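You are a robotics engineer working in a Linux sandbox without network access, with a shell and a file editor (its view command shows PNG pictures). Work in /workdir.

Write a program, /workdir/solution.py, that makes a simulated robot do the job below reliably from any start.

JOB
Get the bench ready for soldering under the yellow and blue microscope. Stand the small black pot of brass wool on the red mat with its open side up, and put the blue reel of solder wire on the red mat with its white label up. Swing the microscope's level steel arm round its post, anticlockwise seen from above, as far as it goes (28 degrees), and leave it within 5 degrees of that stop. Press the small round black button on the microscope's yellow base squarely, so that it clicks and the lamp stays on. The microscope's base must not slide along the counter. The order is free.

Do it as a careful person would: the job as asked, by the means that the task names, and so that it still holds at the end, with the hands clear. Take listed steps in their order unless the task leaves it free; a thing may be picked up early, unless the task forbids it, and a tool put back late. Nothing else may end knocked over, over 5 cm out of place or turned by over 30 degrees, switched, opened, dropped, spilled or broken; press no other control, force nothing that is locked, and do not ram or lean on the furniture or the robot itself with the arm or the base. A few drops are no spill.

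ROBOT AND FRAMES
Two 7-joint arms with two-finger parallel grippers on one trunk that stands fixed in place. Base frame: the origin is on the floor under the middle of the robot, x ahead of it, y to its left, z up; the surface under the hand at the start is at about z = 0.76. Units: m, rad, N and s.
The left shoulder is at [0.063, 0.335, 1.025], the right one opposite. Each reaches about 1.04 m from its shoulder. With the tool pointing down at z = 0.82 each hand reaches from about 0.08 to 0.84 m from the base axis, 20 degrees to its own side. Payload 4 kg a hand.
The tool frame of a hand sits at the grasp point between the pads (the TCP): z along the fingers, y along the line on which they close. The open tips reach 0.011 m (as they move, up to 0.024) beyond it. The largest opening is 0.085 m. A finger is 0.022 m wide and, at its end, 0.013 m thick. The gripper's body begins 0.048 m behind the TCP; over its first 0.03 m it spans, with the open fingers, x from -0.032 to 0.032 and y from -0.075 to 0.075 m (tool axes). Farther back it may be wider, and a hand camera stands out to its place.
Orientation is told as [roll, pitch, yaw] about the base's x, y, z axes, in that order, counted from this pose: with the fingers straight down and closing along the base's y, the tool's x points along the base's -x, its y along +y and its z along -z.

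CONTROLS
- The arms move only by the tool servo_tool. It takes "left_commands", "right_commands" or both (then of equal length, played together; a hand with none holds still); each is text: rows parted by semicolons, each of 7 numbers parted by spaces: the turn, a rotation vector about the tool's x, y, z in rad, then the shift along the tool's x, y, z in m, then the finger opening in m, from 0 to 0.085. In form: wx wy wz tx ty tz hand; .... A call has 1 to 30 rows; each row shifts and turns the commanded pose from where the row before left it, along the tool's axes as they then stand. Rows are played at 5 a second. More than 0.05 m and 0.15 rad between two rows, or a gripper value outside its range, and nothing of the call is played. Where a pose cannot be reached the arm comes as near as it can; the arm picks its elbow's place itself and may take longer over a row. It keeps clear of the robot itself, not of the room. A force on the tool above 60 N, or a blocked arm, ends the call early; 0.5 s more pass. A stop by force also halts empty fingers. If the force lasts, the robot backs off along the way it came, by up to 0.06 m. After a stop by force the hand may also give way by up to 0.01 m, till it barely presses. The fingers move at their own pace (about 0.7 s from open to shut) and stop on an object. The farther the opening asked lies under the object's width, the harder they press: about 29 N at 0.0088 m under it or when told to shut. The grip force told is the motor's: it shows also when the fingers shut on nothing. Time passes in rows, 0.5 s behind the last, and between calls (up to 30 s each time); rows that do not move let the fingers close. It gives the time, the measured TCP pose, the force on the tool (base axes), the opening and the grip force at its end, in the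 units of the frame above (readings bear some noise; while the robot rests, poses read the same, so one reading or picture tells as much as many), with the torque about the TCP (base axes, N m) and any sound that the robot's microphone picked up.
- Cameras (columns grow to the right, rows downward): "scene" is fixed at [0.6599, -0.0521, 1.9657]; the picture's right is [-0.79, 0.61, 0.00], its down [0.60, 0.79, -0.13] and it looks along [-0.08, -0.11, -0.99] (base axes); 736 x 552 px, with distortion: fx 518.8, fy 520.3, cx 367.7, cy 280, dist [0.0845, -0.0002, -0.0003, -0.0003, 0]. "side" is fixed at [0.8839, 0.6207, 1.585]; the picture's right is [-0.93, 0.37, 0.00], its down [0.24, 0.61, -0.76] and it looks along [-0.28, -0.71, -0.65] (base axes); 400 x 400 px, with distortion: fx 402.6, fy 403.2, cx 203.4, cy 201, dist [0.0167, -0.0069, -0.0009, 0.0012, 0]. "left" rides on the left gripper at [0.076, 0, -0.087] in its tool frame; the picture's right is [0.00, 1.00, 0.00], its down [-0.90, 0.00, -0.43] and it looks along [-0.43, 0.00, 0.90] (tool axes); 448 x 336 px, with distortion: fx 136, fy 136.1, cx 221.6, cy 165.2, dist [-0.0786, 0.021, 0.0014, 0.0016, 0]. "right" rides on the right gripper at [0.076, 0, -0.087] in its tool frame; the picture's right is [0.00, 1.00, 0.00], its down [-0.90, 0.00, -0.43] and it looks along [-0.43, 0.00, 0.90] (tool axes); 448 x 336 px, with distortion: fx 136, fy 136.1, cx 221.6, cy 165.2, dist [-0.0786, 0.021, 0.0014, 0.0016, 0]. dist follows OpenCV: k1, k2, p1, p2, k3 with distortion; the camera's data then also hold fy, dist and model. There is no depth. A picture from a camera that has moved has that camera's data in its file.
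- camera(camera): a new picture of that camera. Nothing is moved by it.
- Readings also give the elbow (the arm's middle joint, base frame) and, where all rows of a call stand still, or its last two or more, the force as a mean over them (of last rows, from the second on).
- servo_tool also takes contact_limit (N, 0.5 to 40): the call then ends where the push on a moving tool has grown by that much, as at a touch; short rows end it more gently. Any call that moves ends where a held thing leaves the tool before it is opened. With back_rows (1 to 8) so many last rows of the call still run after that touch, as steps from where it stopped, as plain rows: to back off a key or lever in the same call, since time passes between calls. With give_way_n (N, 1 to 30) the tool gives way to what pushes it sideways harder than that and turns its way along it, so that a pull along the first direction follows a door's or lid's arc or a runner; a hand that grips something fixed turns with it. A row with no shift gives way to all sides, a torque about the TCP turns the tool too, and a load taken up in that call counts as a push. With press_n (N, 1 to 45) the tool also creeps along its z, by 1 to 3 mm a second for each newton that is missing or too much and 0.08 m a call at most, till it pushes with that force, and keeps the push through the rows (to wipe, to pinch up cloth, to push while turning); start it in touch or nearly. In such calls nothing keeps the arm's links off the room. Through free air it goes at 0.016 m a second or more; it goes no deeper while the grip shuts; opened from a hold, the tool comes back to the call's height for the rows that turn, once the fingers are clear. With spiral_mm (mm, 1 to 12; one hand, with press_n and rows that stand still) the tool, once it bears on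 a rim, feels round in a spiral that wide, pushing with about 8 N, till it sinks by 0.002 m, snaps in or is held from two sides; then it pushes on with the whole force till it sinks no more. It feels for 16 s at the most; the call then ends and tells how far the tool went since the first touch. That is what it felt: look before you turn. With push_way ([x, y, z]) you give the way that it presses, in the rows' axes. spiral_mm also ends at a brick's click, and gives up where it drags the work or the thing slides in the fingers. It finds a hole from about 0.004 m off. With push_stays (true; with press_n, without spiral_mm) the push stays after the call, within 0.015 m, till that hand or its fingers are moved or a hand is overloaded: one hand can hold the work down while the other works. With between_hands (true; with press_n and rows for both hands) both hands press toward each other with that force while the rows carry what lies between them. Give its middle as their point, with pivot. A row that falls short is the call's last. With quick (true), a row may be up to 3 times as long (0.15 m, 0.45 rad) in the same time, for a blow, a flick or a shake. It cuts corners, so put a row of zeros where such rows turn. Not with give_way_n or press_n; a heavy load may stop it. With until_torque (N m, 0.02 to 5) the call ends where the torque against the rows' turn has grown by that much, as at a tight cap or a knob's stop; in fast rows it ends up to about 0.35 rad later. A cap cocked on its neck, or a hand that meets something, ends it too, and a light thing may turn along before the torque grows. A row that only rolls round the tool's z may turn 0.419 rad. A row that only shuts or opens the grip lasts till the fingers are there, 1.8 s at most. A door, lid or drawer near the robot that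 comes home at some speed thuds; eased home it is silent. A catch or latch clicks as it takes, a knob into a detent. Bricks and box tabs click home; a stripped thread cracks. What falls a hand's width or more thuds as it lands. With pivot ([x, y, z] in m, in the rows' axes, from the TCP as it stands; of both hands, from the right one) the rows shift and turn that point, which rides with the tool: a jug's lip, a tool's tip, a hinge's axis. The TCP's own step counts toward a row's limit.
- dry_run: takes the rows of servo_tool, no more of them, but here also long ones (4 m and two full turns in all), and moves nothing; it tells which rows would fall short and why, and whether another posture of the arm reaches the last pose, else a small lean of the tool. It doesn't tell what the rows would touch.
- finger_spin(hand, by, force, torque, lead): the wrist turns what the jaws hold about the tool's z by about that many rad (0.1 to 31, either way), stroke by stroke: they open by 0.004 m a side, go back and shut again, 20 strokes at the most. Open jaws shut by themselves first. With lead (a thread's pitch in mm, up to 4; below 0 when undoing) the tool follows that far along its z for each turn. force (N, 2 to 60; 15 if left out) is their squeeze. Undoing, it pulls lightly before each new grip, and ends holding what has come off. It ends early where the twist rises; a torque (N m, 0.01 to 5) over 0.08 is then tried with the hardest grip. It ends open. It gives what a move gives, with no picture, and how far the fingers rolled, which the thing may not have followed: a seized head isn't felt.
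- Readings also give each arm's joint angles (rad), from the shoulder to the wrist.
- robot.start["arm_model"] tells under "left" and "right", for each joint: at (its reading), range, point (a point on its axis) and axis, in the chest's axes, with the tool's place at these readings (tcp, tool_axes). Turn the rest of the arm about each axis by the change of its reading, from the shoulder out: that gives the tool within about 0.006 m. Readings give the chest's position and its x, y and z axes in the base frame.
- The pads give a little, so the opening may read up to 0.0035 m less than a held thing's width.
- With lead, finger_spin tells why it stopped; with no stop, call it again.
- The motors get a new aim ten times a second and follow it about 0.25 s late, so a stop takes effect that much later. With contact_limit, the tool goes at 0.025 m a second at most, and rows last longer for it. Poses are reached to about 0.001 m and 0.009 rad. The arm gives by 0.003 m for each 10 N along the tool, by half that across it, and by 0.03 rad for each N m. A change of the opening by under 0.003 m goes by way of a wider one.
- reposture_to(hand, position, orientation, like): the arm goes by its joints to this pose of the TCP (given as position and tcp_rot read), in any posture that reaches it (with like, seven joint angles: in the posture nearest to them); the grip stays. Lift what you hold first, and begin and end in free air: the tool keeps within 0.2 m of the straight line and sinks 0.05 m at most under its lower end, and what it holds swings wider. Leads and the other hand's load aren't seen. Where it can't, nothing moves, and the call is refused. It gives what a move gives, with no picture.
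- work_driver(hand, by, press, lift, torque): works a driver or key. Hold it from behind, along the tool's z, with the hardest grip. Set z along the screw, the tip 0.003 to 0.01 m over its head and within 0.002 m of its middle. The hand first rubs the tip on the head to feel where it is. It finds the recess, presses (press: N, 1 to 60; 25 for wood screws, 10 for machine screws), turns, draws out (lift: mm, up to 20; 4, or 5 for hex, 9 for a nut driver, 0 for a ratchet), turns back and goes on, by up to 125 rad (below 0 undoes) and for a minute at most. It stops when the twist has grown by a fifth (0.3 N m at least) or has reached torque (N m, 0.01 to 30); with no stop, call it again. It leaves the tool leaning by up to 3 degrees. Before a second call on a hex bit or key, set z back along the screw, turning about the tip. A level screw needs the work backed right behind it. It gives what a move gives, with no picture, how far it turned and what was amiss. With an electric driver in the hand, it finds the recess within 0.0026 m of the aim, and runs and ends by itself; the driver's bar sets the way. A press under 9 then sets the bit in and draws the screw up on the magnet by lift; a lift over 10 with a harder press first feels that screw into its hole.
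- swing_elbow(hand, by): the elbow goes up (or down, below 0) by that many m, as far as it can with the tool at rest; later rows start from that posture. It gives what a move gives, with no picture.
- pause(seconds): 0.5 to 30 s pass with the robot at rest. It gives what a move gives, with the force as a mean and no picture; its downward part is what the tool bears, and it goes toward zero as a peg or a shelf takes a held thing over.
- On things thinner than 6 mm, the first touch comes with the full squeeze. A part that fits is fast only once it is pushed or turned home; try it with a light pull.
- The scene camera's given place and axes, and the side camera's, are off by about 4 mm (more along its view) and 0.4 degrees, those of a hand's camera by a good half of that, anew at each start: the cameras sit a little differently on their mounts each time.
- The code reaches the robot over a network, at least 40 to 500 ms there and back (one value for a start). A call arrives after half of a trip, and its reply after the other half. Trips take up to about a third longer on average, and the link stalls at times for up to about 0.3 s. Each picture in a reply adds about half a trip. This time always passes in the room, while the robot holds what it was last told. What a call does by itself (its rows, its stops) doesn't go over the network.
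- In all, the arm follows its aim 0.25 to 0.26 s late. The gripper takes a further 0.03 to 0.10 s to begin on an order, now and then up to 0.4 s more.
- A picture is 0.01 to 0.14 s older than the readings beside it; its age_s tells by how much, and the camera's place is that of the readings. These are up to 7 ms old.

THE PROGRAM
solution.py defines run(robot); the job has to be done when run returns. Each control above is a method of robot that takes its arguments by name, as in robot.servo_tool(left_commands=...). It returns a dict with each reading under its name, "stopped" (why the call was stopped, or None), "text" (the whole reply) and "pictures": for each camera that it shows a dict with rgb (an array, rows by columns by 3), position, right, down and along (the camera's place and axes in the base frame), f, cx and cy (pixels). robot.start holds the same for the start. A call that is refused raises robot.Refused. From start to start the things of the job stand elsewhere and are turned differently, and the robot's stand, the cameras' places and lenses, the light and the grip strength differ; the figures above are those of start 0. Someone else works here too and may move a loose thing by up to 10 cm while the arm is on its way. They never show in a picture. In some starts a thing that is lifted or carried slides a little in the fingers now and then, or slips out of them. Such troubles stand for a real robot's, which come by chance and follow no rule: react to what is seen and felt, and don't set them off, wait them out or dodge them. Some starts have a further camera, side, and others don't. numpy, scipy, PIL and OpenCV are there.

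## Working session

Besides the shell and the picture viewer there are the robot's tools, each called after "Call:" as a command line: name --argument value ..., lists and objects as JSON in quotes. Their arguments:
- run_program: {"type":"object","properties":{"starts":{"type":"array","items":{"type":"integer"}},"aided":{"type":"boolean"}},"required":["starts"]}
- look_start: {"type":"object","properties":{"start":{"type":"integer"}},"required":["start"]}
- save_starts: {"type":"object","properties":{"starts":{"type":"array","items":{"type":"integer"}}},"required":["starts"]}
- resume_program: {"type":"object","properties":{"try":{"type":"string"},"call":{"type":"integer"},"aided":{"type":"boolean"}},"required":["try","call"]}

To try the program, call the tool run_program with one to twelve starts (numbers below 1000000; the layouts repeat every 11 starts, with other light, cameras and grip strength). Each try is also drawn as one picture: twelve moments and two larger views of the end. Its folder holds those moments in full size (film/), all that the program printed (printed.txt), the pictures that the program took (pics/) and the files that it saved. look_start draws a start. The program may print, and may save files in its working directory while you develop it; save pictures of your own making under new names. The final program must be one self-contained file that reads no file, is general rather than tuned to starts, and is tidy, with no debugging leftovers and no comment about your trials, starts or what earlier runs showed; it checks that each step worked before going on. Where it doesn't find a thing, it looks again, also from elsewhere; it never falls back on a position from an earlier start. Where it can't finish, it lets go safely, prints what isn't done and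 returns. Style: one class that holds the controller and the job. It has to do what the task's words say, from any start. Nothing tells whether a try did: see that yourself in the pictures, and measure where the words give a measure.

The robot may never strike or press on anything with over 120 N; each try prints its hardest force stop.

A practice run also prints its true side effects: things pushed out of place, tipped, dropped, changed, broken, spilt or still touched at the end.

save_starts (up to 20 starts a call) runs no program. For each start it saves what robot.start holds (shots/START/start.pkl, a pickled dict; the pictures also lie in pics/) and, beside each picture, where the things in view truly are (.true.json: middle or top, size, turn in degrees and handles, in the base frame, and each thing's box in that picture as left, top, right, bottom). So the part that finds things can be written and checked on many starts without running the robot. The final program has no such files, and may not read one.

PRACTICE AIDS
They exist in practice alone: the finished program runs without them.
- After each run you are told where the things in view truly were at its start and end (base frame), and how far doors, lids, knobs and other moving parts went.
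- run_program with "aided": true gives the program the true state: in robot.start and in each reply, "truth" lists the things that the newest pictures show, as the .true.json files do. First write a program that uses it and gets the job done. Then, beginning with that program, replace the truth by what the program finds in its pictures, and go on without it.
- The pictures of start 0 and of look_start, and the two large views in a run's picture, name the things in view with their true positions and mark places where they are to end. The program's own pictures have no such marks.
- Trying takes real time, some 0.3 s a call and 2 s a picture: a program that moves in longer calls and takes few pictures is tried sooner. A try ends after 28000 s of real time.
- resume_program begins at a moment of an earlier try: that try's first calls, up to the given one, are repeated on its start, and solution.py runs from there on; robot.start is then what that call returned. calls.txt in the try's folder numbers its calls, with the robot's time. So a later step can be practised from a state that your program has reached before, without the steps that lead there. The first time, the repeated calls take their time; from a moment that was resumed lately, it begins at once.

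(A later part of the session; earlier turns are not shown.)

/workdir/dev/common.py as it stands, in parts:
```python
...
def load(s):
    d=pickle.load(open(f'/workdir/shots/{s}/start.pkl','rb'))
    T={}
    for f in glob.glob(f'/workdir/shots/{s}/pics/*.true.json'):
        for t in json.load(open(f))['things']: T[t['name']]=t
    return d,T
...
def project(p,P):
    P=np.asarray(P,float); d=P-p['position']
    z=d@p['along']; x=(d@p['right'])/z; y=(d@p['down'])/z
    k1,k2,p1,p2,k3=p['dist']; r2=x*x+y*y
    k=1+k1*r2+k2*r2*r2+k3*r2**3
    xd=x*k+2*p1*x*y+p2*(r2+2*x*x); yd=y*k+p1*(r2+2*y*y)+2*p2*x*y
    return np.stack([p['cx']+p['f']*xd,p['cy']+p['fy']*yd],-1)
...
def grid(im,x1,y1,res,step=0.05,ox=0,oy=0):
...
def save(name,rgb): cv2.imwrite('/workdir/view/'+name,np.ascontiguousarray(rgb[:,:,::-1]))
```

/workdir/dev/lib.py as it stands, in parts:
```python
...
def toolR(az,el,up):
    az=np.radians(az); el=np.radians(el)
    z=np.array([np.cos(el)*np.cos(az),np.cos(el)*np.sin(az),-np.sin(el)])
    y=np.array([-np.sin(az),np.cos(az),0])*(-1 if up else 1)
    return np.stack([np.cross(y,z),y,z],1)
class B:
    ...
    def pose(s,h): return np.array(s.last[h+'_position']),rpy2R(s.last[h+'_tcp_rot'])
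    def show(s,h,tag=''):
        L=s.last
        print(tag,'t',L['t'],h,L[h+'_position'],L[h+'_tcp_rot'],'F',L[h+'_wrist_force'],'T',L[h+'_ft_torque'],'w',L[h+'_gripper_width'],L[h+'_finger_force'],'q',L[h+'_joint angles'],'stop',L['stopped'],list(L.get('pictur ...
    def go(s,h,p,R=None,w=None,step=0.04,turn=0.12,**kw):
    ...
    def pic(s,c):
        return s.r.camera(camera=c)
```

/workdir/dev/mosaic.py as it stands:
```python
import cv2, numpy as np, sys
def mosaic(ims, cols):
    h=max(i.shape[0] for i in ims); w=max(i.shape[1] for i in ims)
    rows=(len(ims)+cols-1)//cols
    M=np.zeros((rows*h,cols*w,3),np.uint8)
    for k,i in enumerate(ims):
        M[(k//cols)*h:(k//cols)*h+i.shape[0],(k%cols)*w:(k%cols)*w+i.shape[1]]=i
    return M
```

```bash
cd /workdir; cat >> dev/lib.py <<'E'
class Kin:
    def __init__(s,start,h):
        m=start['arm_model'][h]; C=np.array(start['chest axes']).T; c=np.array(start['chest position'])
        s.q0=np.array(m['at']); s.lim=np.array(m['range'])
        s.pt=np.array(m['point'])@C.T+c; ax=np.array(m['axis'])@C.T; s.ax=ax/np.linalg.norm(ax,axis=1,keepdims=True)
        s.p0=C@np.array(m['tcp'])+c; s.R0=Rot.from_matrix(C@np.array(m['tool_axes']).T).as_matrix()
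        s.K=np.array([[[0,-a[2],a[1]],[a[2],0,-a[0]],[-a[1],a[0],0]] for a in s.ax]); s.K2=s.K@s.K
    def fk(s,q):
        R=np.eye(3); t=np.zeros(3); P=[];A=[]
        for i in range(7):
            P.append(R@s.pt[i]+t); A.append(R@s.ax[i])
            d=q[i]-s.q0[i]; Ri=np.eye(3)+np.sin(d)*s.K[i]+(1-np.cos(d))*s.K2[i]
            t=t+R@(s.pt[i]-Ri@s.pt[i]); R=R@Ri
        return R@s.p0+t,R@s.R0,np.array(P),np.array(A)
    def ik(s,p,R,q,it=100,mg=0.05):
        q=np.array(q,float)
        for _ in range(it):
            pp,RR,P,A=s.fk(q)
            e=np.r_[p-pp,0.3*Rot.from_matrix(R@RR.T).as_rotvec()]
            if np.linalg.norm(e)<2e-4: return q,True
            J=np.r_[np.cross(A,pp-P).T,0.3*A.T]
            dq=J.T@np.linalg.solve(J@J.T+1e-4*np.eye(6),e)
            dq*=min(1,0.3/np.abs(dq).max())
            q=np.clip(q+dq,s.lim[:,0]+mg,s.lim[:,1]-mg)
        return q,False
E
cd dev; python3 -c "
from common import *
from lib import *
d,T=load(0)
for h in ('left','right'):
    k=Kin(d,h); np.set_printoptions(precision=4,suppress=True)
    print(*k.fk(np.zeros(7)),sep='\n')
k=Kin(d,'left')
print(k.fk([0.525, 0.463, -0.101, 0.625, 0.051, 2.049, 2.546])[0])
z=np.array([0.8,-0.6,0]);y=np.array([0,0,1.]); R=np.stack([np.cross(y,z),y,z],1)
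for a in (0,1,2,3):
  print(k.ik(np.array([0.74,-0.11,1.45]),R@Rot.from_rotvec([0,0,a*np.pi/2]).as_matrix(),k.q0))
for s in range(20):
    d,T=load(s); print(s,d['left_joint angles'],d['right_joint angles'])
"
```

```text
[0.06   0.3287 2.0695]
[[-1.      0.0005  0.0001]
 [-0.0005 -1.     -0.    ]
 [ 0.0001 -0.      1.    ]]
[[0.0599 0.33   0.8965]
 [0.0599 0.3354 1.0249]
 [0.0599 0.3418 1.2353]
 [0.0599 0.3354 1.4457]
 [0.0599 0.3291 1.6541]
 [0.06   0.3288 1.76  ]
 [0.06   0.3287 1.9274]]
[[ 0.      0.     -1.    ]
 [-0.0004  1.      0.    ]
 [ 0.     -0.      1.    ]
 [-0.0005  1.      0.    ]
 [ 0.0001 -0.      1.    ]
 [-0.0005  1.      0.    ]
 [ 0.0001 -0.      1.    ]]
[ 0.06   -0.3286  2.0695]
[[-1.      0.0003  0.    ]
 [-0.0003 -1.      0.0001]
 [ 0.      0.0001  1.    ]]
[[ 0.0601 -0.33    0.8965]
 [ 0.0601 -0.3353  1.0249]
 [ 0.0602 -0.3417  1.2353]
 [ 0.0601 -0.3353  1.4457]
 [ 0.0601 -0.3289  1.6541]
 [ 0.0601 -0.3288  1.76  ]
 [ 0.06   -0.3286  1.9275]]
[[ 0.      0.      1.    ]
 [-0.0003  1.      0.    ]
 [ 0.0001 -0.     -1.    ]
 [-0.0004  1.     -0.    ]
 [-0.      0.     -1.    ]
 [-0.0003  1.     -0.    ]
 [-0.     -0.0001 -1.    ]]
[0.4534 0.0793 1.2387]
(array([ 0.0488,  0.7235, -1.31  ,  0.9197,  1.6019,  0.4702,  3.0043]), False)
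(array([ 0.605 ,  0.4707,  0.1491,  0.942 , -0.8571,  0.2279,  0.7757]), True)
(array([ 0.4716,  0.4774, -0.1151,  0.9342, -0.402 ,  0.1796,  2.0199]), True)
(array([ 0.319 ,  0.5072, -0.4356,  0.9249,  0.3486,  0.1769,  3.0043]), True)
0 [0.508, 0.442, -0.187, 0.897, 0.082, 1.81, 2.484] [-0.998, 0.251, -1.529, 1.412, 0.253, 1.714, 2.649]
1 [0.649, 0.585, -0.159, 0.656, 0.093, 1.906, 2.389] [1.585, -0.293, 1.073, 1.377, 0.271, 1.895, 2.702]
2 [0.611, 0.155, -0.035, 1.29, 0.005, 1.698, 2.498] [1.96, -0.302, 1.36, 1.468, 0.3, 1.731, 2.581]
3 [0.531, 0.106, -0.079, 1.346, 0.009, 1.689, 2.534] [-0.791, 0.255, -1.361, 1.367, 0.251, 1.714, 2.615]
4 [0.403, 0.058, -0.164, 1.4, 0.01, 1.684, 2.576] [0.527, 0.044, -0.012, 1.347, 0.0, 1.751, 2.601]
5 [0.668, 0.26, -0.077, 1.157, 0.019, 1.726, 2.402] [1.957, -0.426, 1.204, 1.497, 0.405, 1.785, 2.447]
6 [0.497, 0.433, -0.19, 0.911, 0.082, 1.803, 2.491] [1.534, -0.211, 0.846, 1.386, 0.166, 1.894, 2.498]
7 [0.625, 0.136, 0.002, 1.312, 0.0, 1.695, 2.519] [0.559, 0.04, 0.023, 1.351, -0.002, 1.751, 2.604]
8 [0.274, 0.031, -0.265, 1.429, 0.01, 1.682, 2.602] [0.38, 0.059, -0.188, 1.4, 0.01, 1.684, 2.574]
9 [0.588, 0.077, 0.014, 1.379, -0.002, 1.686, 2.567] [0.49, 0.087, -0.103, 1.368, 0.009, 1.686, 2.55]
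10 [0.607, 0.208, -0.075, 1.08, 0.016, 1.854, 2.464] [0.592, -0.058, 0.129, 1.405, 0.007, 1.794, 2.681]
11 [0.637, 0.216, -0.068, 1.215, 0.014, 1.712, 2.44] [2.337, -0.344, 1.604, 1.37, 0.351, 1.747, 2.475]
12 [0.637, 0.572, -0.164, 0.675, 0.094, 1.897, 2.395] [1.695, -0.272, 1.176, 1.354, 0.264, 1.883, 2.693]
13 [0.466, 0.143, -0.194, 1.306, 0.028, 1.695, 2.487] [1.876, -0.185, 1.438, 1.349, 0.188, 1.812, 2.749]
14 [0.689, 0.202, 0.016, 1.23, -0.003, 1.709, 2.466] [-0.82, 0.251, -1.382, 1.374, 0.25, 1.714, 2.621]
15 [0.489, 0.134, -0.157, 1.316, 0.021, 1.693, 2.501] [0.586, 0.087, 0.003, 1.367, 0.0, 1.688, 2.559]
16 [0.794, 0.391, 0.012, 0.773, -0.005, 1.976, 2.356] [1.595, -0.176, 0.927, 1.309, 0.15, 1.936, 2.519]
17 [0.656, 0.545, -0.066, 0.721, 0.035, 1.878, 2.44] [1.426, -0.138, 1.126, 1.51, 0.124, 1.689, 2.854]
18 [0.576, 0.129, -0.049, 1.321, 0.007, 1.693, 2.519] [-0.567, 0.278, -1.203, 1.311, 0.26, 1.723, 2.56]
19 [0.494, 0.061, -0.072, 1.396, 0.003, 1.684, 2.576] [0.574, 0.103, -0.024, 1.351, 0.002, 1.689, 2.543]
```

```bash
cd /workdir; cat > dev/e1.py <<'E'
def run(robot):
    b=B(robot); out=[]; k=Kin(robot.start,'left')
    def snap():
        r=b.pic('scene'); out.append((b.pose('left'),r['pictures']['scene'],r['left_joint angles'])); return r
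    def jmove(q,h='left'):
        q0=np.array(b.last[h+'_joint angles'])
        n=int(np.ceil(np.abs(q-q0).max()/0.5))
        for i in range(1,n+1):
            p,R,_,_=k.fk(q0+(q-q0)*i/n); b.go(h,p,R)
    q=np.array([ 0.4716,  0.4774, -0.1151,  0.9342, -0.402 ,  0.1796,  2.0199])
    q=np.array([ 0.5,  0.3, 0.,  1.0, 0. ,  0.3,  3.0])
    jmove(q); print(snap()['text'])
    p,R=b.pose('left')
    b.go('left',p,R,0.05)
    for a in (1,2,3):
        b.go('left',p,R@Rot.from_rotvec([0,0,-(np.pi/2-0.14)-(a-1)*np.pi/2]).as_matrix() if True else R); snap()
        if a==2: b.go('left',p,None,0.085); snap(); b.go('left',p,None,0.0); b.go('left',p,None,0.0); snap(); b.go('left',p,None,0.05)
    r=robot.dry_run(left_commands='0 0 0 0 0 0.1 0; 0 0 0 0 0 0.3 0'); print(r['text'],list(r))
    pickle.dump(out,open('hand.pkl','wb'))
E
cat dev/lib.py dev/e1.py > solution.py
```

```text
(no output)
```

Call:
run_program --starts '[0]'

```text
start 0: the program crashed; ended at 6 s after 5 calls; force stops 0; side effects: none; picture: runs/003_start0/film.png
truly, at the start (base frame, m): brass wool pot middle [0.432, -0.174, 0.774], turned 128.0 degrees; red silicone mat middle [0.887, 0.064, 0.764], turned 90.0 degrees; solder reel middle [0.261, -0.11, 0.771], turned 28.0 degrees; microscope arm middle [0.724, -0.173, 1.021], turned to 0.0 degrees (shut 0.0, open 28.0); microscope lamp key middle [0.59, -0.175, 0.783], slid to -0.0 (shut 0.0, open 0.002); microscope stand middle [0.65, -0.235, 0.93], turned 90.0 degrees; stock bottle cap middle [0.52, -0.485, 0.894], turned 90.0 degrees; brass wool middle [0.432, -0.174, 0.779], slid to -0.0 (shut 0.0, open 0.011); white parts tray middle [0.535, 0.09, 0.766], turned 90.0 degrees; blue precision screwdriver middle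 [0.565, -0.025, 0.763], turned 178.0 degrees; holder's sprung jaw middle [0.635, 0.089, 0.776], slid to 0.0027 (shut 0.0, open 0.036); gold precision screwdriver middle [0.565, -0.047, 0.763], turned -180.0 degrees; navy donor board middle [0.635, 0.061, 0.769], turned 90.0 degrees; green scrap tray middle [0.535, 0.2, 0.766], turned 90.0 degrees; alcohol stock bottle middle [0.52, -0.485, 0.829], turned 90.0 degrees; board holder middle [0.635, 0.08, 0.769], turned 90.0 degrees
truly, at the end (base frame, m): brass wool pot middle [0.432, -0.174, 0.774], turned 128.0 degrees; red silicone mat middle [0.887, 0.064, 0.764], turned 90.0 degrees; solder reel middle [0.261, -0.11, 0.771], turned 28.0 degrees; microscope arm middle [0.724, -0.173, 1.021], turned to 0.0 degrees (shut 0.0, open 28.0); microscope lamp key middle [0.59, -0.175, 0.783], slid to -0.0 (shut 0.0, open 0.002); microscope stand middle [0.65, -0.235, 0.93], turned 90.0 degrees; stock bottle cap middle [0.52, -0.485, 0.894], turned 90.0 degrees; brass wool middle [0.432, -0.174, 0.779], slid to -0.0 (shut 0.0, open 0.011); alcohol stock bottle middle [0.52, -0.485, 0.829], turned 90.0 degrees; glass wash dish middle [0.519, -0.39, 0.775], turned 90.0 degrees
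truly, parts that move: microscope arm turns from 0 (shut) to 28 (open) degrees: 0 at the start, 0 to 0 on the way, 0 at the end; microscope lamp key slides from 0 (shut) to 2 (open) mm: -0 at the start, -0 to -0 on the way, -0 at the end; brass wool slides from 0 (shut) to 11 (open) mm: -0 at the start, -0 to -0 on the way, -0 at the end; holder's sprung jaw slides from 0 (shut) to 36 (open) mm: 2.7 at the start, 2.7 to 2.7 on the way, 2.7 at the end; focus knob turns from 0 (shut) to 300 (open) degrees: -0 at the start, -0 to -0 on the way, -0 at the end; microscope head slides from 0 (shut) to 40 (open) mm: -0 at the start, -0 to -0 on the way, -0 at the end
go t 1.4 left [0.5475, 0.0052, 1.2037] [-0.196, -0.323, -0.058] F [-0.1, 0.0, 0.3] T [0.01, -0.01, 0.02] w 0.0852 0.0 q [0.466, 0.422, -0.218, 0.892, 0.101, 1.457, 2.592] stop None []
go t 3.0 left [0.6239, -0.0298, 1.2716] [-0.356, -0.707, -0.049] F [-0.1, 0.2, 0.5] T [0.0, 0.02, 0.0] w 0.0852 0.1 q [0.428, 0.368, -0.241, 0.976, 0.14, 1.033, 2.684] stop None []
go t 4.3 left [0.6846, -0.0365, 1.3785] [-0.534, -1.073, 0.049] F [1.2, 0.7, 0.3] T [0.0, 0.01, -0.01] w 0.0852 0.0 q [0.367, 0.353, -0.271, 0.955, 0.168, 0.7, 2.794] stop None []
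go t 5.8 left [0.705, -0.0262, 1.5] [-1.417, -1.431, 0.921] F [-0.2, 0.1, 0.7] T [0.0, 0.01, 0.0] w 0.0852 0.1 q [0.374, 0.307, -0.216, 1.012, 0.3, 0.286, 2.777] stop None []
Traceback (most recent call last):
  File "solution.py", line 73, in run
    jmove(q); print(snap()['text'])
                    ~~~~^^
  File "solution.py", line 65, in snap
    r=b.pic('scene'); out.append((b.pose('left'),r['pictures']['scene'],r['left_joint angles'])); return r
                                                                        ~^^^^^^^^^^^^^^^^^^^^^
KeyError: 'left_joint angles'
```

```bash
cd /workdir; sed -i "s/r\['left_joint angles'\]/b.last['left_joint angles']/" dev/e1.py; cat dev/lib.py dev/e1.py > solution.py; ls -R runs/003_start0; cat runs/003_start0/calls.txt | cut -c1-200
```

```text
runs/003_start0:
calls.txt
film
film.png
pics
printed.txt
solution.py

runs/003_start0/film:
00_0s.png
01_0s.png
02_6s.png
03_6s.png
04_6s.png
05_6s.png
06_6s.png
07_6s.png
08_6s.png
09_6s.png
10_6s.png
11_6s.png

runs/003_start0/pics:
000_left.json
000_left.png
000_right.json
000_right.png
000_scene.json
000_scene.png
000_side.json
000_side.png
006_scene.json
006_scene.png
1 1.4 s servo_tool
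2 3.0 s servo_tool
3 4.3 s servo_tool
4 5.8 s servo_tool
5 5.9 s camera
```

Call:
run_program --starts '[0]' --aided true

```text
start 0: the program ran to its end; ended at 22 s after 19 calls; force stops 0; side effects: none; picture: runs/004_start0/film.png
truly, at the start (base frame, m): brass wool pot middle [0.432, -0.174, 0.774], turned 128.0 degrees; red silicone mat middle [0.887, 0.064, 0.764], turned 90.0 degrees; solder reel middle [0.261, -0.11, 0.771], turned 28.0 degrees; microscope arm middle [0.724, -0.173, 1.021], turned to 0.0 degrees (shut 0.0, open 28.0); microscope lamp key middle [0.59, -0.175, 0.783], slid to -0.0 (shut 0.0, open 0.002); microscope stand middle [0.65, -0.235, 0.93], turned 90.0 degrees; stock bottle cap middle [0.52, -0.485, 0.894], turned 90.0 degrees; brass wool middle [0.432, -0.174, 0.779], slid to -0.0 (shut 0.0, open 0.011); white parts tray middle [0.535, 0.09, 0.766], turned 90.0 degrees; blue precision screwdriver middle [0.565, -0.025, 0.763], turned 178.0 degrees; holder's sprung jaw middle [0.635, 0.089, 0.776], slid to 0.0027 (shut 0.0, open 0.036); gold precision screwdriver middle [0.565, -0.047, 0.763], turned -180.0 degrees; navy donor board middle [0.635, 0.061, 0.769], turned 90.0 degrees; green scrap tray middle [0.535, 0.2, 0.766], turned 90.0 degrees; alcohol stock bottle middle [0.52, -0.485, 0.829], turned 90.0 degrees; board holder middle [0.635, 0.08, 0.769], turned 90.0 degrees
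truly, at the end (base frame, m): brass wool pot middle [0.432, -0.174, 0.774], turned 128.0 degrees; red silicone mat middle [0.887, 0.064, 0.764], turned 90.0 degrees; solder reel middle [0.261, -0.11, 0.771], turned 28.0 degrees; microscope arm middle [0.724, -0.173, 1.021], turned to 0.0 degrees (shut 0.0, open 28.0); microscope lamp key middle [0.59, -0.175, 0.783], slid to -0.0 (shut 0.0, open 0.002); microscope stand middle [0.65, -0.235, 0.93], turned 90.0 degrees; stock bottle cap middle [0.52, -0.485, 0.894], turned 90.0 degrees; brass wool middle [0.432, -0.174, 0.779], slid to -0.0 (shut 0.0, open 0.011); alcohol stock bottle middle [0.52, -0.485, 0.829], turned 90.0 degrees; glass wash dish middle [0.519, -0.39, 0.775], turned 90.0 degrees
truly, parts that move: microscope arm turns from 0 (shut) to 28 (open) degrees: 0 at the start, 0 to 0 on the way, 0 at the end; microscope lamp key slides from 0 (shut) to 2 (open) mm: -0 at the start, -0 to -0 on the way, -0 at the end; brass wool slides from 0 (shut) to 11 (open) mm: -0 at the start, -0 to -0 on the way, -0 at the end; holder's sprung jaw slides from 0 (shut) to 36 (open) mm: 2.7 at the start, 2.7 to 2.7 on the way, 2.7 at the end; focus knob turns from 0 (shut) to 300 (open) degrees: -0 at the start, -0 to -0 on the way, -0 at the end; microscope head slides from 0 (shut) to 40 (open) mm: -0 at the start, -0 to -0 on the way, -0 at the end
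go t 1.4 left [0.5486, 0.0056, 1.2038] [-0.197, -0.326, -0.058] F [0.1, 0.3, 0.3] T [-0.01, 0.01, 0.0] w 0.0852 0.0 q [0.464, 0.422, -0.218, 0.895, 0.101, 1.454, 2.594] stop None []
go t 2.8 left [0.623, -0.0303, 1.2703] [-0.347, -0.696, -0.06] F [0.1, -0.3, 0.3] T [0.02, 0.01, 0.02] w 0.0852 0.1 q [0.428, 0.375, -0.243, 0.96, 0.138, 1.052, 2.69] stop None []
go t 4.1 left [0.6834, -0.0359, 1.3794] [-0.55, -1.08, 0.068] F [1.2, 0.7, 0.1] T [0.0, -0.02, 0.0] w 0.0852 0.0 q [0.365, 0.342, -0.267, 0.976, 0.171, 0.679, 2.786] stop None []
go t 5.5 left [0.7057, -0.0254, 1.499] [-1.372, -1.435, 0.878] F [0.1, 0.1, 0.4] T [-0.01, -0.02, -0.01] w 0.0852 0.1 q [0.37, 0.309, -0.22, 1.007, 0.304, 0.295, 2.782] stop None []
taken
go t 6.7 left [0.7046, -0.0252, 1.4997] [-1.398, -1.435, 0.904] F [0.8, 0.3, -0.7] T [0.01, 0.05, 0.01] w 0.0504 0.2 q [0.372, 0.305, -0.216, 1.014, 0.304, 0.288, 2.779] stop None []
go t 9.7 left [0.7068, -0.0246, 1.5008] [-1.543, -0.003, 1.068] F [-0.1, -0.1, -0.5] T [0.0, -0.01, 0.02] w 0.0504 0.2 q [0.574, 0.3, 0.122, 1.007, -0.159, 0.297, 1.691] stop None []
go t 13.3 left [0.707, -0.0263, 1.4999] [-0.417, 1.548, 2.236] F [-0.6, 0.9, 0.5] T [0.01, -0.02, 0.03] w 0.0504 0.1 q [0.848, 0.316, 0.548, 1.026, -0.564, 0.314, 0.389] stop None []
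go t 14.7 left [0.7054, -0.0246, 1.4984] [-0.434, 1.546, 2.22] F [0.0, 0.4, 0.2] T [-0.01, 0.02, -0.03] w 0.0851 0.0 q [0.85, 0.307, 0.543, 1.042, -0.564, 0.305, 0.396] stop None []
go t 16.0 left [0.7058, -0.0255, 1.4988] [-0.37, 1.541, 2.278] F [1.1, -0.4, -0.4] T [0.0, 0.04, -0.03] w 0.0 22.9 q [0.838, 0.311, 0.536, 1.028, -0.567, 0.321, 0.4] stop None []
go t 16.8 left [0.7053, -0.0254, 1.5008] [-0.384, 1.543, 2.264] F [-0.6, 0.6, 0.4] T [0.01, -0.01, 0.0] w 0.0 23.4 q [0.84, 0.311, 0.538, 1.023, -0.565, 0.325, 0.398] stop None []
go t 18.1 left [0.7058, -0.0255, 1.4977] [-0.381, 1.541, 2.269] F [0.5, -0.8, -0.1] T [-0.01, 0.02, 0.01] w 0.0503 0.0 q [0.84, 0.311, 0.534, 1.033, -0.567, 0.318, 0.401] stop None []
go t 21.5 left [0.7056, -0.0263, 1.4995] [1.549, 0.0, -2.066] F [-0.3, -1.0, -0.1] T [-0.02, -0.02, -0.02] w 0.0503 0.1 q [1.035, 0.354, 0.892, 1.04, -0.951, 0.391, -0.937] stop None []
left hand would fall short: row 2 (row 2: joint 4 at its end (1 is at the shoulder); short by 0.267 m and 0.0 rad; no clear posture reaches the last pose from here) ['stopped', 'text', 'left hand would fall short', 'truth', 'pictures']
```

```bash
cd /workdir/dev; ls ../runs/004_start0; cat > v1.py <<'E'
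from common import *
out=pickle.load(open('../runs/004_start0/hand.pkl','rb'))
ims=[]
for (p,R),pic,q in out:
    # plane through TCP: z and whichever of x,y is most level
    k=0 if abs(R[2,0])<abs(R[2,1]) else 1
    res=0.0005
    a=np.arange(0.12,-0.12,-res); zz=np.arange(0.04,-0.36,-res)
    A,Z=np.meshgrid(a,zz,indexing='ij')
    uv=project(pic,p+A[...,None]*R[:,k]+Z[...,None]*R[:,2]).astype(np.float32)
    im=cv2.remap(pic['rgb'],uv[...,0],uv[...,1],cv2.INTER_CUBIC)
    im=(255*(im/255.)**0.55).astype(np.uint8)
    im=grid(im,0.12,0.04,res,0.02); cv2.putText(im,'xy'[k]+str(np.round(R.T@(pic['position']-p),2)),(100,470),0,0.7,(255,0,0),2)
    ims.append(im)
save('a.png',mosaic(ims,2))
E
python3 v1.py
```

```text
calls.txt
film
film.png
hand.pkl
pics
printed.txt
solution.py
```

View /workdir/view/a.png

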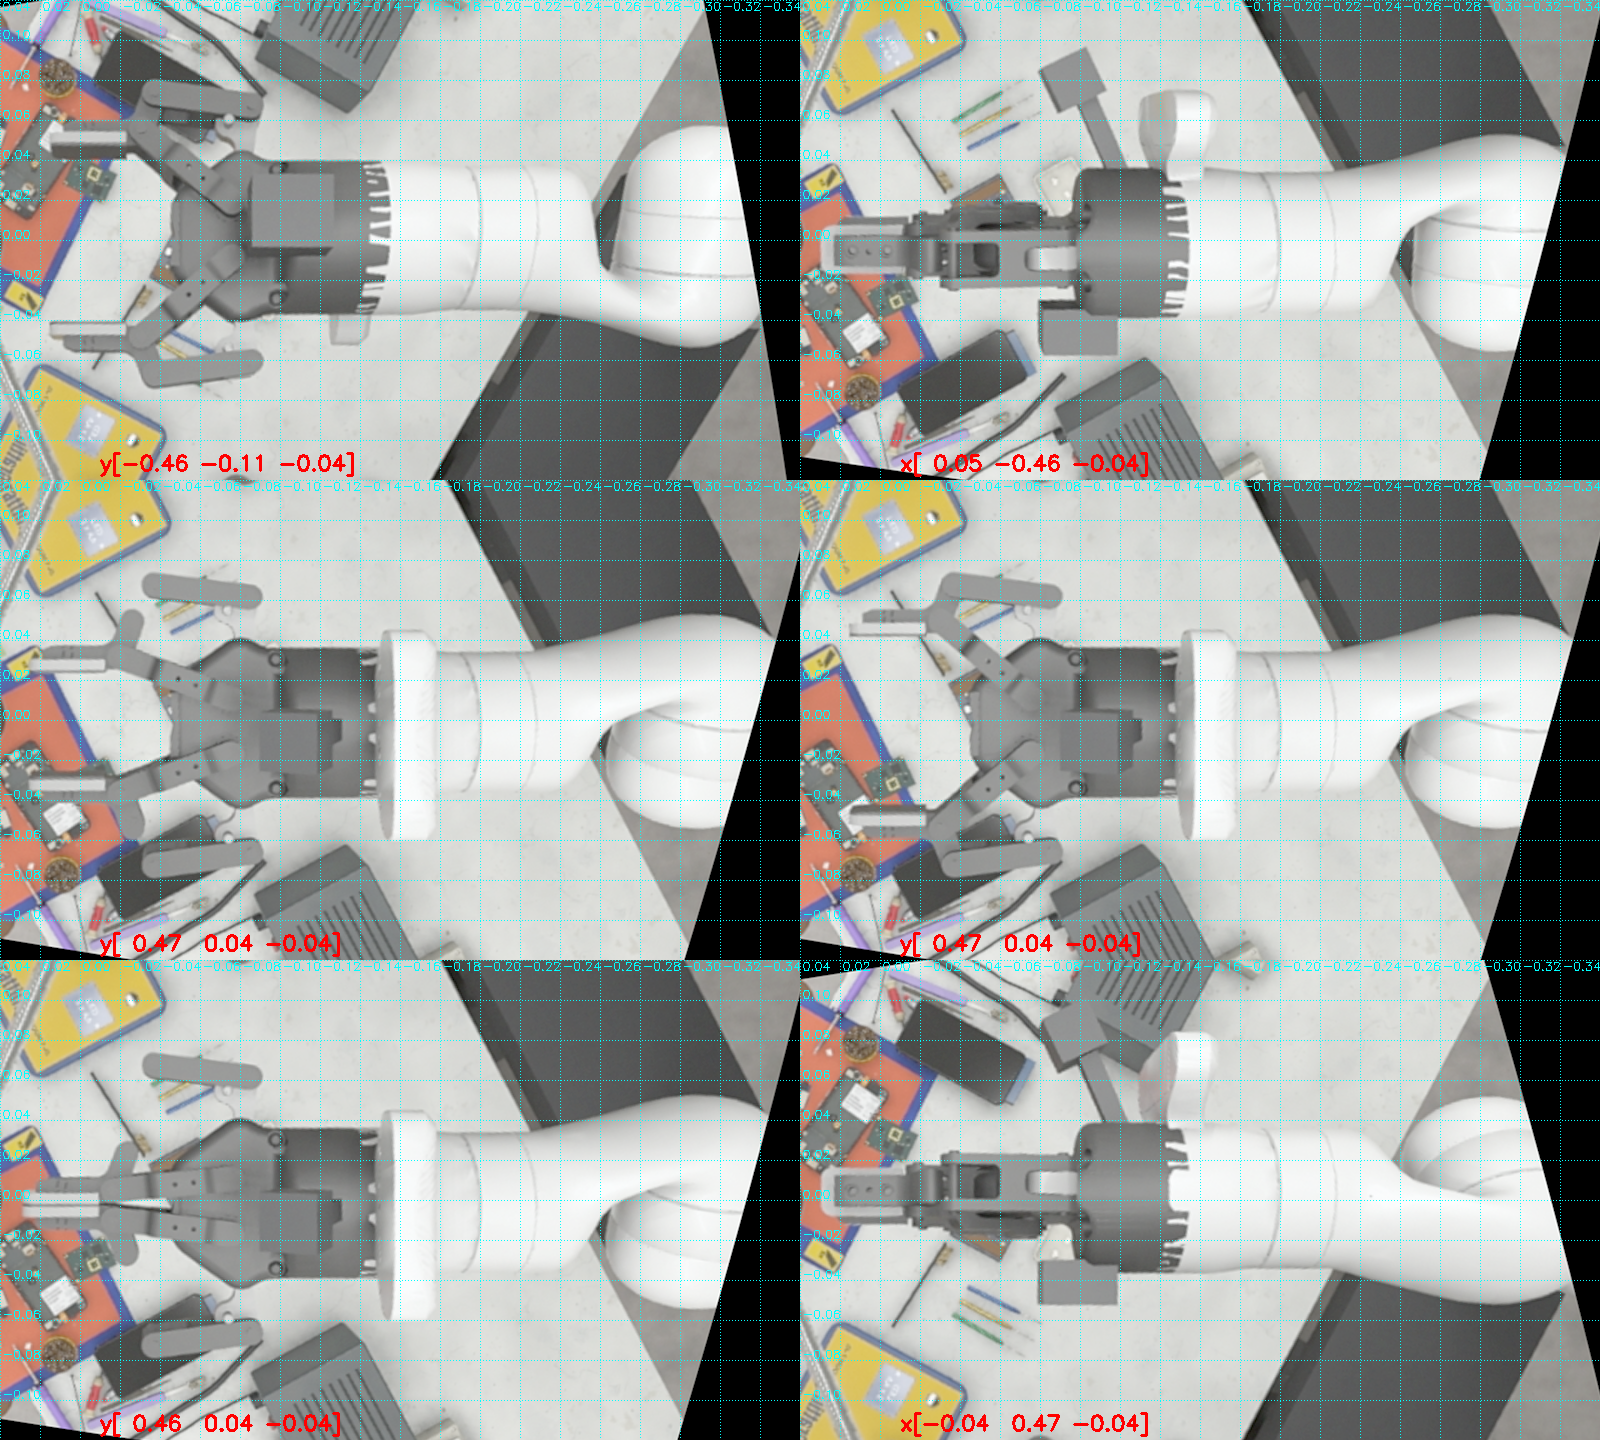

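```bash
cd /workdir/dev; cat > v2.py <<'E'
from common import *
ims=[]
a=np.radians(38.2); u=np.array([np.cos(a),np.sin(a),0]); v=np.array([-np.sin(a),np.cos(a),0])
for s,z in ((1,0.262),(12,0.262),(3,0.262),(17,0.262),(0,0.125),(6,0.125),(5,0.125),(18,0.125)):
    d,T=load(s); P=np.array(T['microscope arm']['pivot']); p=d['pictures']['scene']
    res=0.0006
    vs=np.arange(0.1,-0.1,-res); rs=np.arange(0.43,-0.04,-res)
    V,R=np.meshgrid(vs,rs,indexing='ij')
    uv=project(p,P+R[...,None]*u+V[...,None]*v+z*np.array([0,0,1])).astype(np.float32)
    im=grid(cv2.remap(p['rgb'],uv[...,0],uv[...,1],cv2.INTER_CUBIC),0.1,0.43,res)
    c=p['position']-P
    cv2.putText(im,f'{s} z={z} cam r={c@u:.2f} v={c@v:.2f}',(300,320),0,0.6,(255,0,0),2)
    ims.append(im)
save('a.png',mosaic(ims,2))
d,T=load(0)
import glob
for f in glob.glob('../shots/*/pics/*.true.json'):
    for t in json.load(open(f))['things']:
        if t['name'] not in T:
            T[t['name']]=t; s=int(f.split('/')[2]); print(load(s)[1]['microscope arm']['pivot'],t)
E
python3 v2.py
```

```text
[0.6, -0.07, 0.76] {'name': 'glass wash dish', 'centre': [0.519, -0.19, 0.775], 'size': [0.086, 0.084, 0.03], 'yaw': 90.0, 'tilt': 0, 'foot_top_z': [0.76, 0.79], 'box': [177, 148, 193, 173]}
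[0.6, -0.32, 0.76] {'name': 'green precision screwdriver', 'centre': [0.565, -0.119, 0.763], 'size': [0.11, 0.008, 0.007], 'yaw': -178.0, 'tilt': 0, 'foot_top_z': [0.76, 0.767], 'box': [222, 228, 244, 252]}
[0.6, -0.17, 0.76] {'name': 'new charging port', 'centre': [0.534, 0.187, 0.765], 'size': [0.009, 0.006, 0.002], 'yaw': 100.0, 'tilt': 0, 'foot_top_z': [0.764, 0.766]}
[0.6, -0.32, 0.76] {'name': 'focus knob', 'centre': [0.84, -0.171, 1.022], 'handles': [[0.841, -0.172, 1.022]], 'moves': 'turns', 'axis': [-0.62, 0.79, 0.0], 'pivot': [0.835, -0.165, 1.022], 'now': -0.0, 'shut_open': [0.0, 300.0], 'box': [129, 217, 138, 232]}
```

View /workdir/view/a.png

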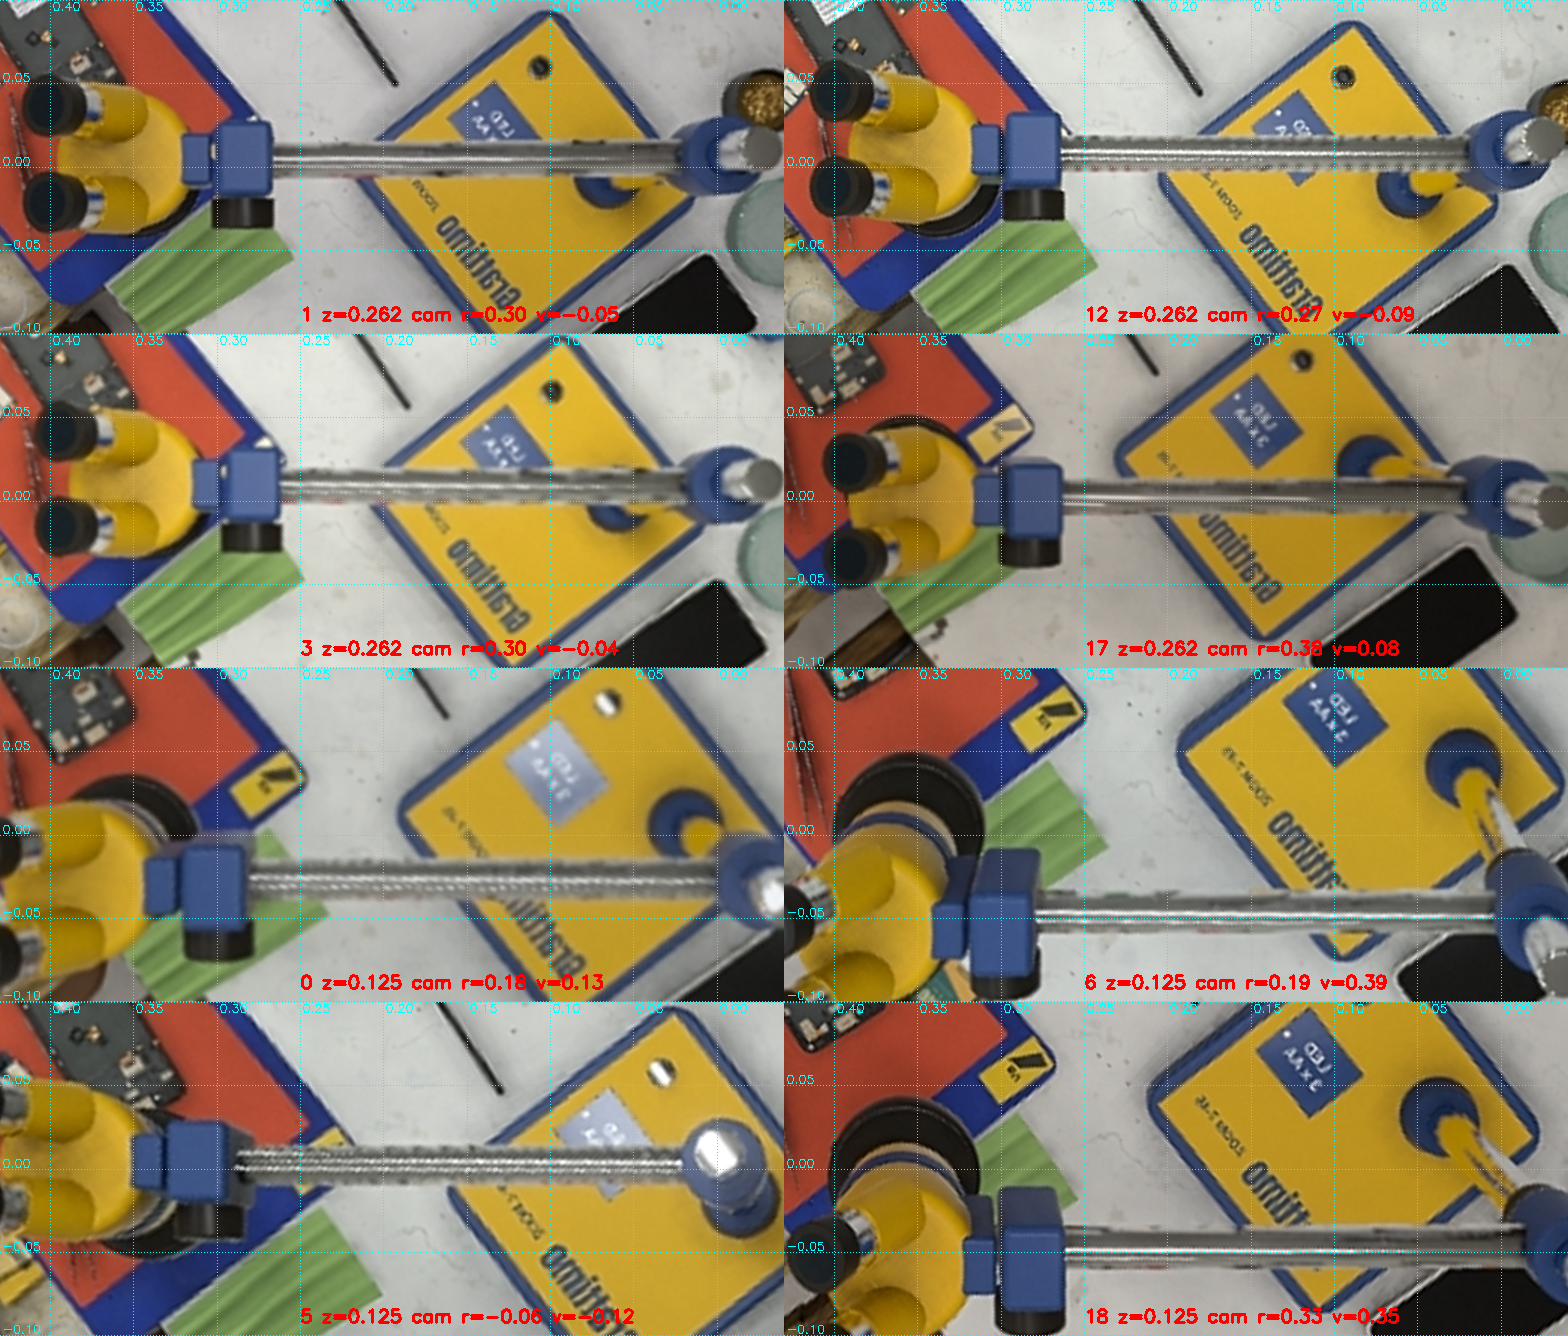

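```bash
cd /workdir/dev; cat > geo.py <<'E'
from common import *
from lib import *
HAND=np.array([(0,s*0.06,z,0.02) for s in(-1,1) for z in(-0.04,-0.06,-0.08)]+[(0,s*0.015,-0.075,0.032) for s in(-1,1)]
 +[(0,0,z,0.042) for z in np.arange(-0.12,-0.28,-0.025)]+[(0,0,-0.31,0.055),(-0.04,0,-0.1,0.025),(0.082,0,-0.096,0.023)]+[(0.055,y,-0.15,0.026) for y in(-0.03,0,0.03)])
def spheres(k,q):
    p,R,P,A=k.fk(q)
    c=[HAND[:,:3]@R.T+p]; r=[HAND[:,3]]
    t=np.linspace(0,1,10)[:,None]
    c+= [P[5]+(P[3]-P[5])*t,P[3]+(P[1]-P[3])*t]; r+=[np.full(10,0.048),np.full(10,0.055)]
    return np.vstack(c),np.concatenate(r)
def cyl(c,xy,r,z0,z1):
    a=np.hypot(c[:,0]-xy[0],c[:,1]-xy[1])-r; b=np.maximum(z0-c[:,2],c[:,2]-z1)
    return np.hypot(np.maximum(a,0),np.maximum(b,0))+np.minimum(np.maximum(a,b),0)
def box(c,lo,hi):
    d=np.maximum(np.array(lo)-c,c-np.array(hi))
    return np.linalg.norm(np.maximum(d,0),axis=1)+np.minimum(d.max(1),0)
def scope(c,post,ang):
    c=c-post; a=np.radians(ang); u=c@np.array([[np.cos(a),-np.sin(a),0],[np.sin(a),np.cos(a),0],[0,0,1]])
    rod=np.linalg.norm(u-np.c_[np.clip(u[:,0],0,0.27),0*u[:,0],0*u[:,0]+0.262],axis=1)-0.01
    return dict(post=cyl(u,(0,0),0.013,0,0.34),collar=cyl(u,(0,0),0.025,0.21,0.29),foot=cyl(u,(0,0),0.025,0,0.04),rod=rod,block=box(u,(0.262,-0.042,0.21),(0.315,0.022,0.295)),ring=cyl(u,(0.352,0),0.046,0.112,0.15),head=cyl(u,(0.355,0),0.042,0.15,0.36),base=box(c,(-0.05,-0.06,0),(0.15,0.13,0.022)))
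def clear(k,q,post,ang):
    c,r=spheres(k,q); D={n:(v-r).min() for n,v in scope(c,post,ang).items()}
    n=min(D,key=D.get); return D[n],n
if __name__=='__main__':
  for s in (1,3,8):
    d,T=load(s); post=np.array(T['microscope arm']['pivot']); k=Kin(d,'right')
    for name,xy in (('A',(0.222,0.25)),('B',(0.283,0.245))):
        print(s,name)
        for el in (15,20,25,30,35):
            row=[]
            for az in (5,10,15,20,25,30,35):
                R=toolR(az,el,True); p=post+[*xy,0.035]
                w=p-0.31*R[:,2]-k.pt[1]
                q,ok=k.ik(p,R,[np.arctan2(w[1],w[0]),1.0,0,1.2,0,-0.3,0])
                c,n=clear(k,q,post,66.2)
                row.append(f'{c*1000:4.0f} {n:6s}' if ok else '   --      ')
            print('  el',el,*row,np.round(q,2))
E
python3 geo.py
```

```text
1 A
  el 15    3 ring     13 ring     22 ring     28 ring     33 base     26 base      4 collar [-0.01  1.27 -0.3   1.48  0.57 -0.82  0.03]
  el 20   -3 ring      6 ring     16 ring     25 ring     30 ring     30 collar    3 collar [-0.01  1.23 -0.32  1.48  0.57 -0.68  0.03]
  el 25   -9 ring     -0 ring      9 ring     18 ring     23 ring     25 ring      3 collar [-0.01  1.19 -0.34  1.46  0.56 -0.54  0.02]
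  el 30  -13 ring     -5 ring      4 ring     12 ring     17 ring     18 ring      3 collar [-0.02  1.16 -0.38  1.43  0.57 -0.38  0.01]
  el 35  -13 head     -5 head      2 ring      9 ring     11 ring      4 rod     -11 rod    [-0.02  1.14 -0.42  1.38  0.57 -0.22  0.01]
1 B
  el 15  -13 ring     -1 ring     10 ring     22 ring     27 collar   -3 collar  -29 collar [-0.05  1.36 -0.39  1.22  0.73 -0.63 -0.07]
  el 20  -12 ring     -2 ring      9 ring     20 ring     20 rod      -4 collar  -32 collar [-0.06  1.32 -0.44  1.21  0.75 -0.48 -0.07]
  el 25   -9 ring     -0 ring      9 ring     19 ring      9 rod      -9 rod     -33 collar [-0.08  1.31 -0.51  1.19  0.77 -0.32 -0.05]
  el 30   -4 ring      3 ring     11 ring      9 rod      -7 rod     -22 rod     -36 collar [-0.1   1.3  -0.59  1.15  0.76 -0.15 -0.  ]
  el 35   -4 block     6 rod      -3 rod     -11 rod     -23 rod     -37 rod     -46 rod    [-0.1   1.3  -0.65  1.09  0.71  0.02  0.07]
3 A
  el 15    3 ring     13 ring     22 ring     28 ring     33 base     26 base     14 post   [ 0.19  1.35 -0.28  1.16  0.46 -0.63 -0.02]
  el 20   -3 ring      6 ring     16 ring     25 ring     30 ring     31 ring      7 collar [ 0.18  1.32 -0.3   1.15  0.47 -0.49 -0.01]
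  el 25   -9 ring     -0 ring      9 ring     18 ring     23 ring     25 ring      3 collar [ 0.17  1.29 -0.34  1.12  0.48 -0.33 -0.01]
  el 30  -13 ring     -5 ring      4 ring     12 ring     17 ring     18 ring      3 collar [ 0.17  1.28 -0.38  1.08  0.48 -0.17  0.01]
  el 35  -13 head     -5 head      2 ring      9 ring     11 ring      4 rod      -8 rod    [ 0.17  1.27 -0.43  1.01  0.46 -0.01  0.05]
3 B
  el 15  -13 ring     -1 ring     10 ring     22 ring     31 base      5 collar  -17 post   [ 0.13  1.48 -0.43  0.84  0.73 -0.4  -0.15]
  el 20  -12 ring     -2 ring      9 ring     20 ring     28 collar   -3 collar  -29 collar [ 0.11  1.47 -0.55  0.82  0.79 -0.24 -0.11]
  el 25   -9 ring     -1 ring      9 ring     19 ring     23 rod      -4 collar  -36 collar [ 0.09  1.47 -0.68  0.78  0.78 -0.06  0.01]
  el 30   -4 ring      3 ring     11 ring     15 rod       6 rod      -7 rod     -34 collar [ 0.1   1.47 -0.73  0.71  0.68  0.11  0.13]
  el 35   -4 block     6 rod      -3 rod     -11 rod     -15 rod     -24 rod     -30 rod    [ 0.14  1.46 -0.71  0.62  0.57  0.27  0.22]
8 A
  el 15    3 ring     13 ring     22 ring     28 ring     33 base     26 base     14 post   [ 0.56  1.36 -0.03  1.06  0.06 -0.59 -0.01]
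  el 20   -3 ring      6 ring     16 ring     25 ring     30 ring     31 ring      8 collar [ 0.56  1.33 -0.04  1.05  0.06 -0.46 -0.  ]
  el 25   -9 ring     -0 ring      9 ring     18 ring     23 ring     25 ring      3 collar [ 0.56  1.3  -0.04  1.02  0.06 -0.31 -0.  ]
  el 30  -13 ring     -5 ring      4 ring     12 ring     17 ring     18 ring      3 collar [ 0.56  1.28 -0.05  0.96  0.06 -0.15 -0.  ]
  el 35  -13 head     -5 head      2 ring      9 ring     11 ring      4 rod      -8 rod    [ 0.56  1.28 -0.06  0.89  0.06  0.02  0.  ]
8 B
  el 15  -13 ring     -1 ring     10 ring     22 ring     31 base      6 collar  -22 post   [ 0.48  1.48 -0.13  0.76  0.21 -0.39 -0.04]
  el 20  -12 ring     -1 ring      9 ring     20 ring     29 collar   -3 collar  -32 collar [ 0.47  1.45 -0.16  0.73  0.22 -0.25 -0.03]
  el 25   -9 ring     -0 ring      9 ring     19 ring     28 collar   -4 collar  -37 collar [ 0.47  1.43 -0.2   0.68  0.22 -0.1   0.  ]
  el 30    --          3 ring     11 ring     14 rod       9 rod      -5 rod     -35 collar [ 0.47  1.43 -0.22  0.6   0.2   0.08  0.04]
  el 35    --          --         -3 rod     -11 rod     -15 rod     -21 rod     -33 collar [ 0.48  1.45 -0.22  0.48  0.16  0.27  0.08]
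```

```bash
cd /workdir; sed -n '3,/^if __name__/p' dev/geo.py | grep -v '^if __name__' > dev/geo_body.py; cat > dev/e2.py <<'E'
def run(robot):
    b=B(robot); k=Kin(robot.start,'right'); h='right'
    T={t['name']:t for t in robot.start['truth']}
    post=np.array(T['microscope arm']['pivot']); key=np.array(T['microscope lamp key']['handles'][0])
    def cl(a=38.2): print('   clear',clear(k,b.last['right_joint angles'],post,a))
    b.go('left',[0.25,0.52,1.15])
    R=toolR(-25,90,False)
    b.go(h,post+[-0.16,0.13,0.3],R); cl(); b.pic(h)
    b.go(h,post+[-0.14,0.13,0.12],R); cl(); b.pic(h)
    b.go(h,post+[-0.05,0.12,0.08],R); cl(); b.pic(h)
    b.go(h,key+[0,0,0.05],R); cl(); b.pic(h)
    b.go(h,key+[0,0,0.032],R,0.0); b.go(h,key+[0,0,0.032],R,0.0); cl(); b.pic(h); b.pic('scene'); b.pic('side')
    for i in range(16):
        r=robot.servo_tool(right_commands='0 0 0 0 0 0.001 0; 0 0 0 0 0 0 0; 0 0 0 0 0 0 0'); b.last=r; b.show(h,'press')
        extra=[l for l in r['text'].split('\n') if 'sound' in l or 'click' in l]
        print(extra,[ (x,r[x]) for x in r if 'mean' in x or 'sound' in x])
        if r['right_wrist_force'][2]>12 or r['right_wrist_force'][2]<-12: break
    print(r['text'])
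    r=b.go(h,key+[0,0,0.05],R); print(r['text']); b.pic(h); b.pic('scene'); b.pic('side')
    b.go(h,post+[-0.14,0.13,0.12],R); b.pic(h)
    b.go(h,post+[-0.18,0.1,0.42],R,0.06); cl()
    R=toolR(-90,80,False); b.go(h,post+[-0.15,0.1,0.42],R); cl()
    def rod(a,r=0.175,z=0.262): return post+[r*np.cos(np.radians(a)),r*np.sin(np.radians(a)),z]
    b.go(h,post+[-0.05,0.1,0.42],toolR(38.2,55,True)); cl(); b.pic(h)
    b.go(h,rod(38.2,0.14,0.35),toolR(38.2,50,True)); cl(); b.pic(h)
    b.go(h,rod(38.2,0.175,0.264),toolR(38.2,50,True),0.05,step=0.01); cl(); b.pic(h); b.pic('scene'); b.pic('side')
    a=38.2
    for i in range(45):
        a+=2 if a<67 else 0.3
        r=b.go(h,rod(a,0.175,0.264),toolR(a,50,True),step=0.002)
        F=np.array(r['right_wrist_force']); t=np.array([-np.sin(np.radians(a)),np.cos(np.radians(a)),0])
        print('   a',a,'Ft',F@t,[l for l in r['text'].split('\n') if 'sound' in l])
        if abs(F@t)>14: break
    cl(66.2); b.pic(h); b.pic('scene')
    b.go(h,rod(66.2,0.175,0.264),toolR(66.2,50,True)); 
    b.go(h,rod(66.2,0.14,0.36),toolR(66.2,50,True)); b.pic(h); b.pic('scene'); b.pic('side')
E
cat dev/lib.py dev/geo_body.py dev/e2.py > solution.py
```

```text
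(no output)
```

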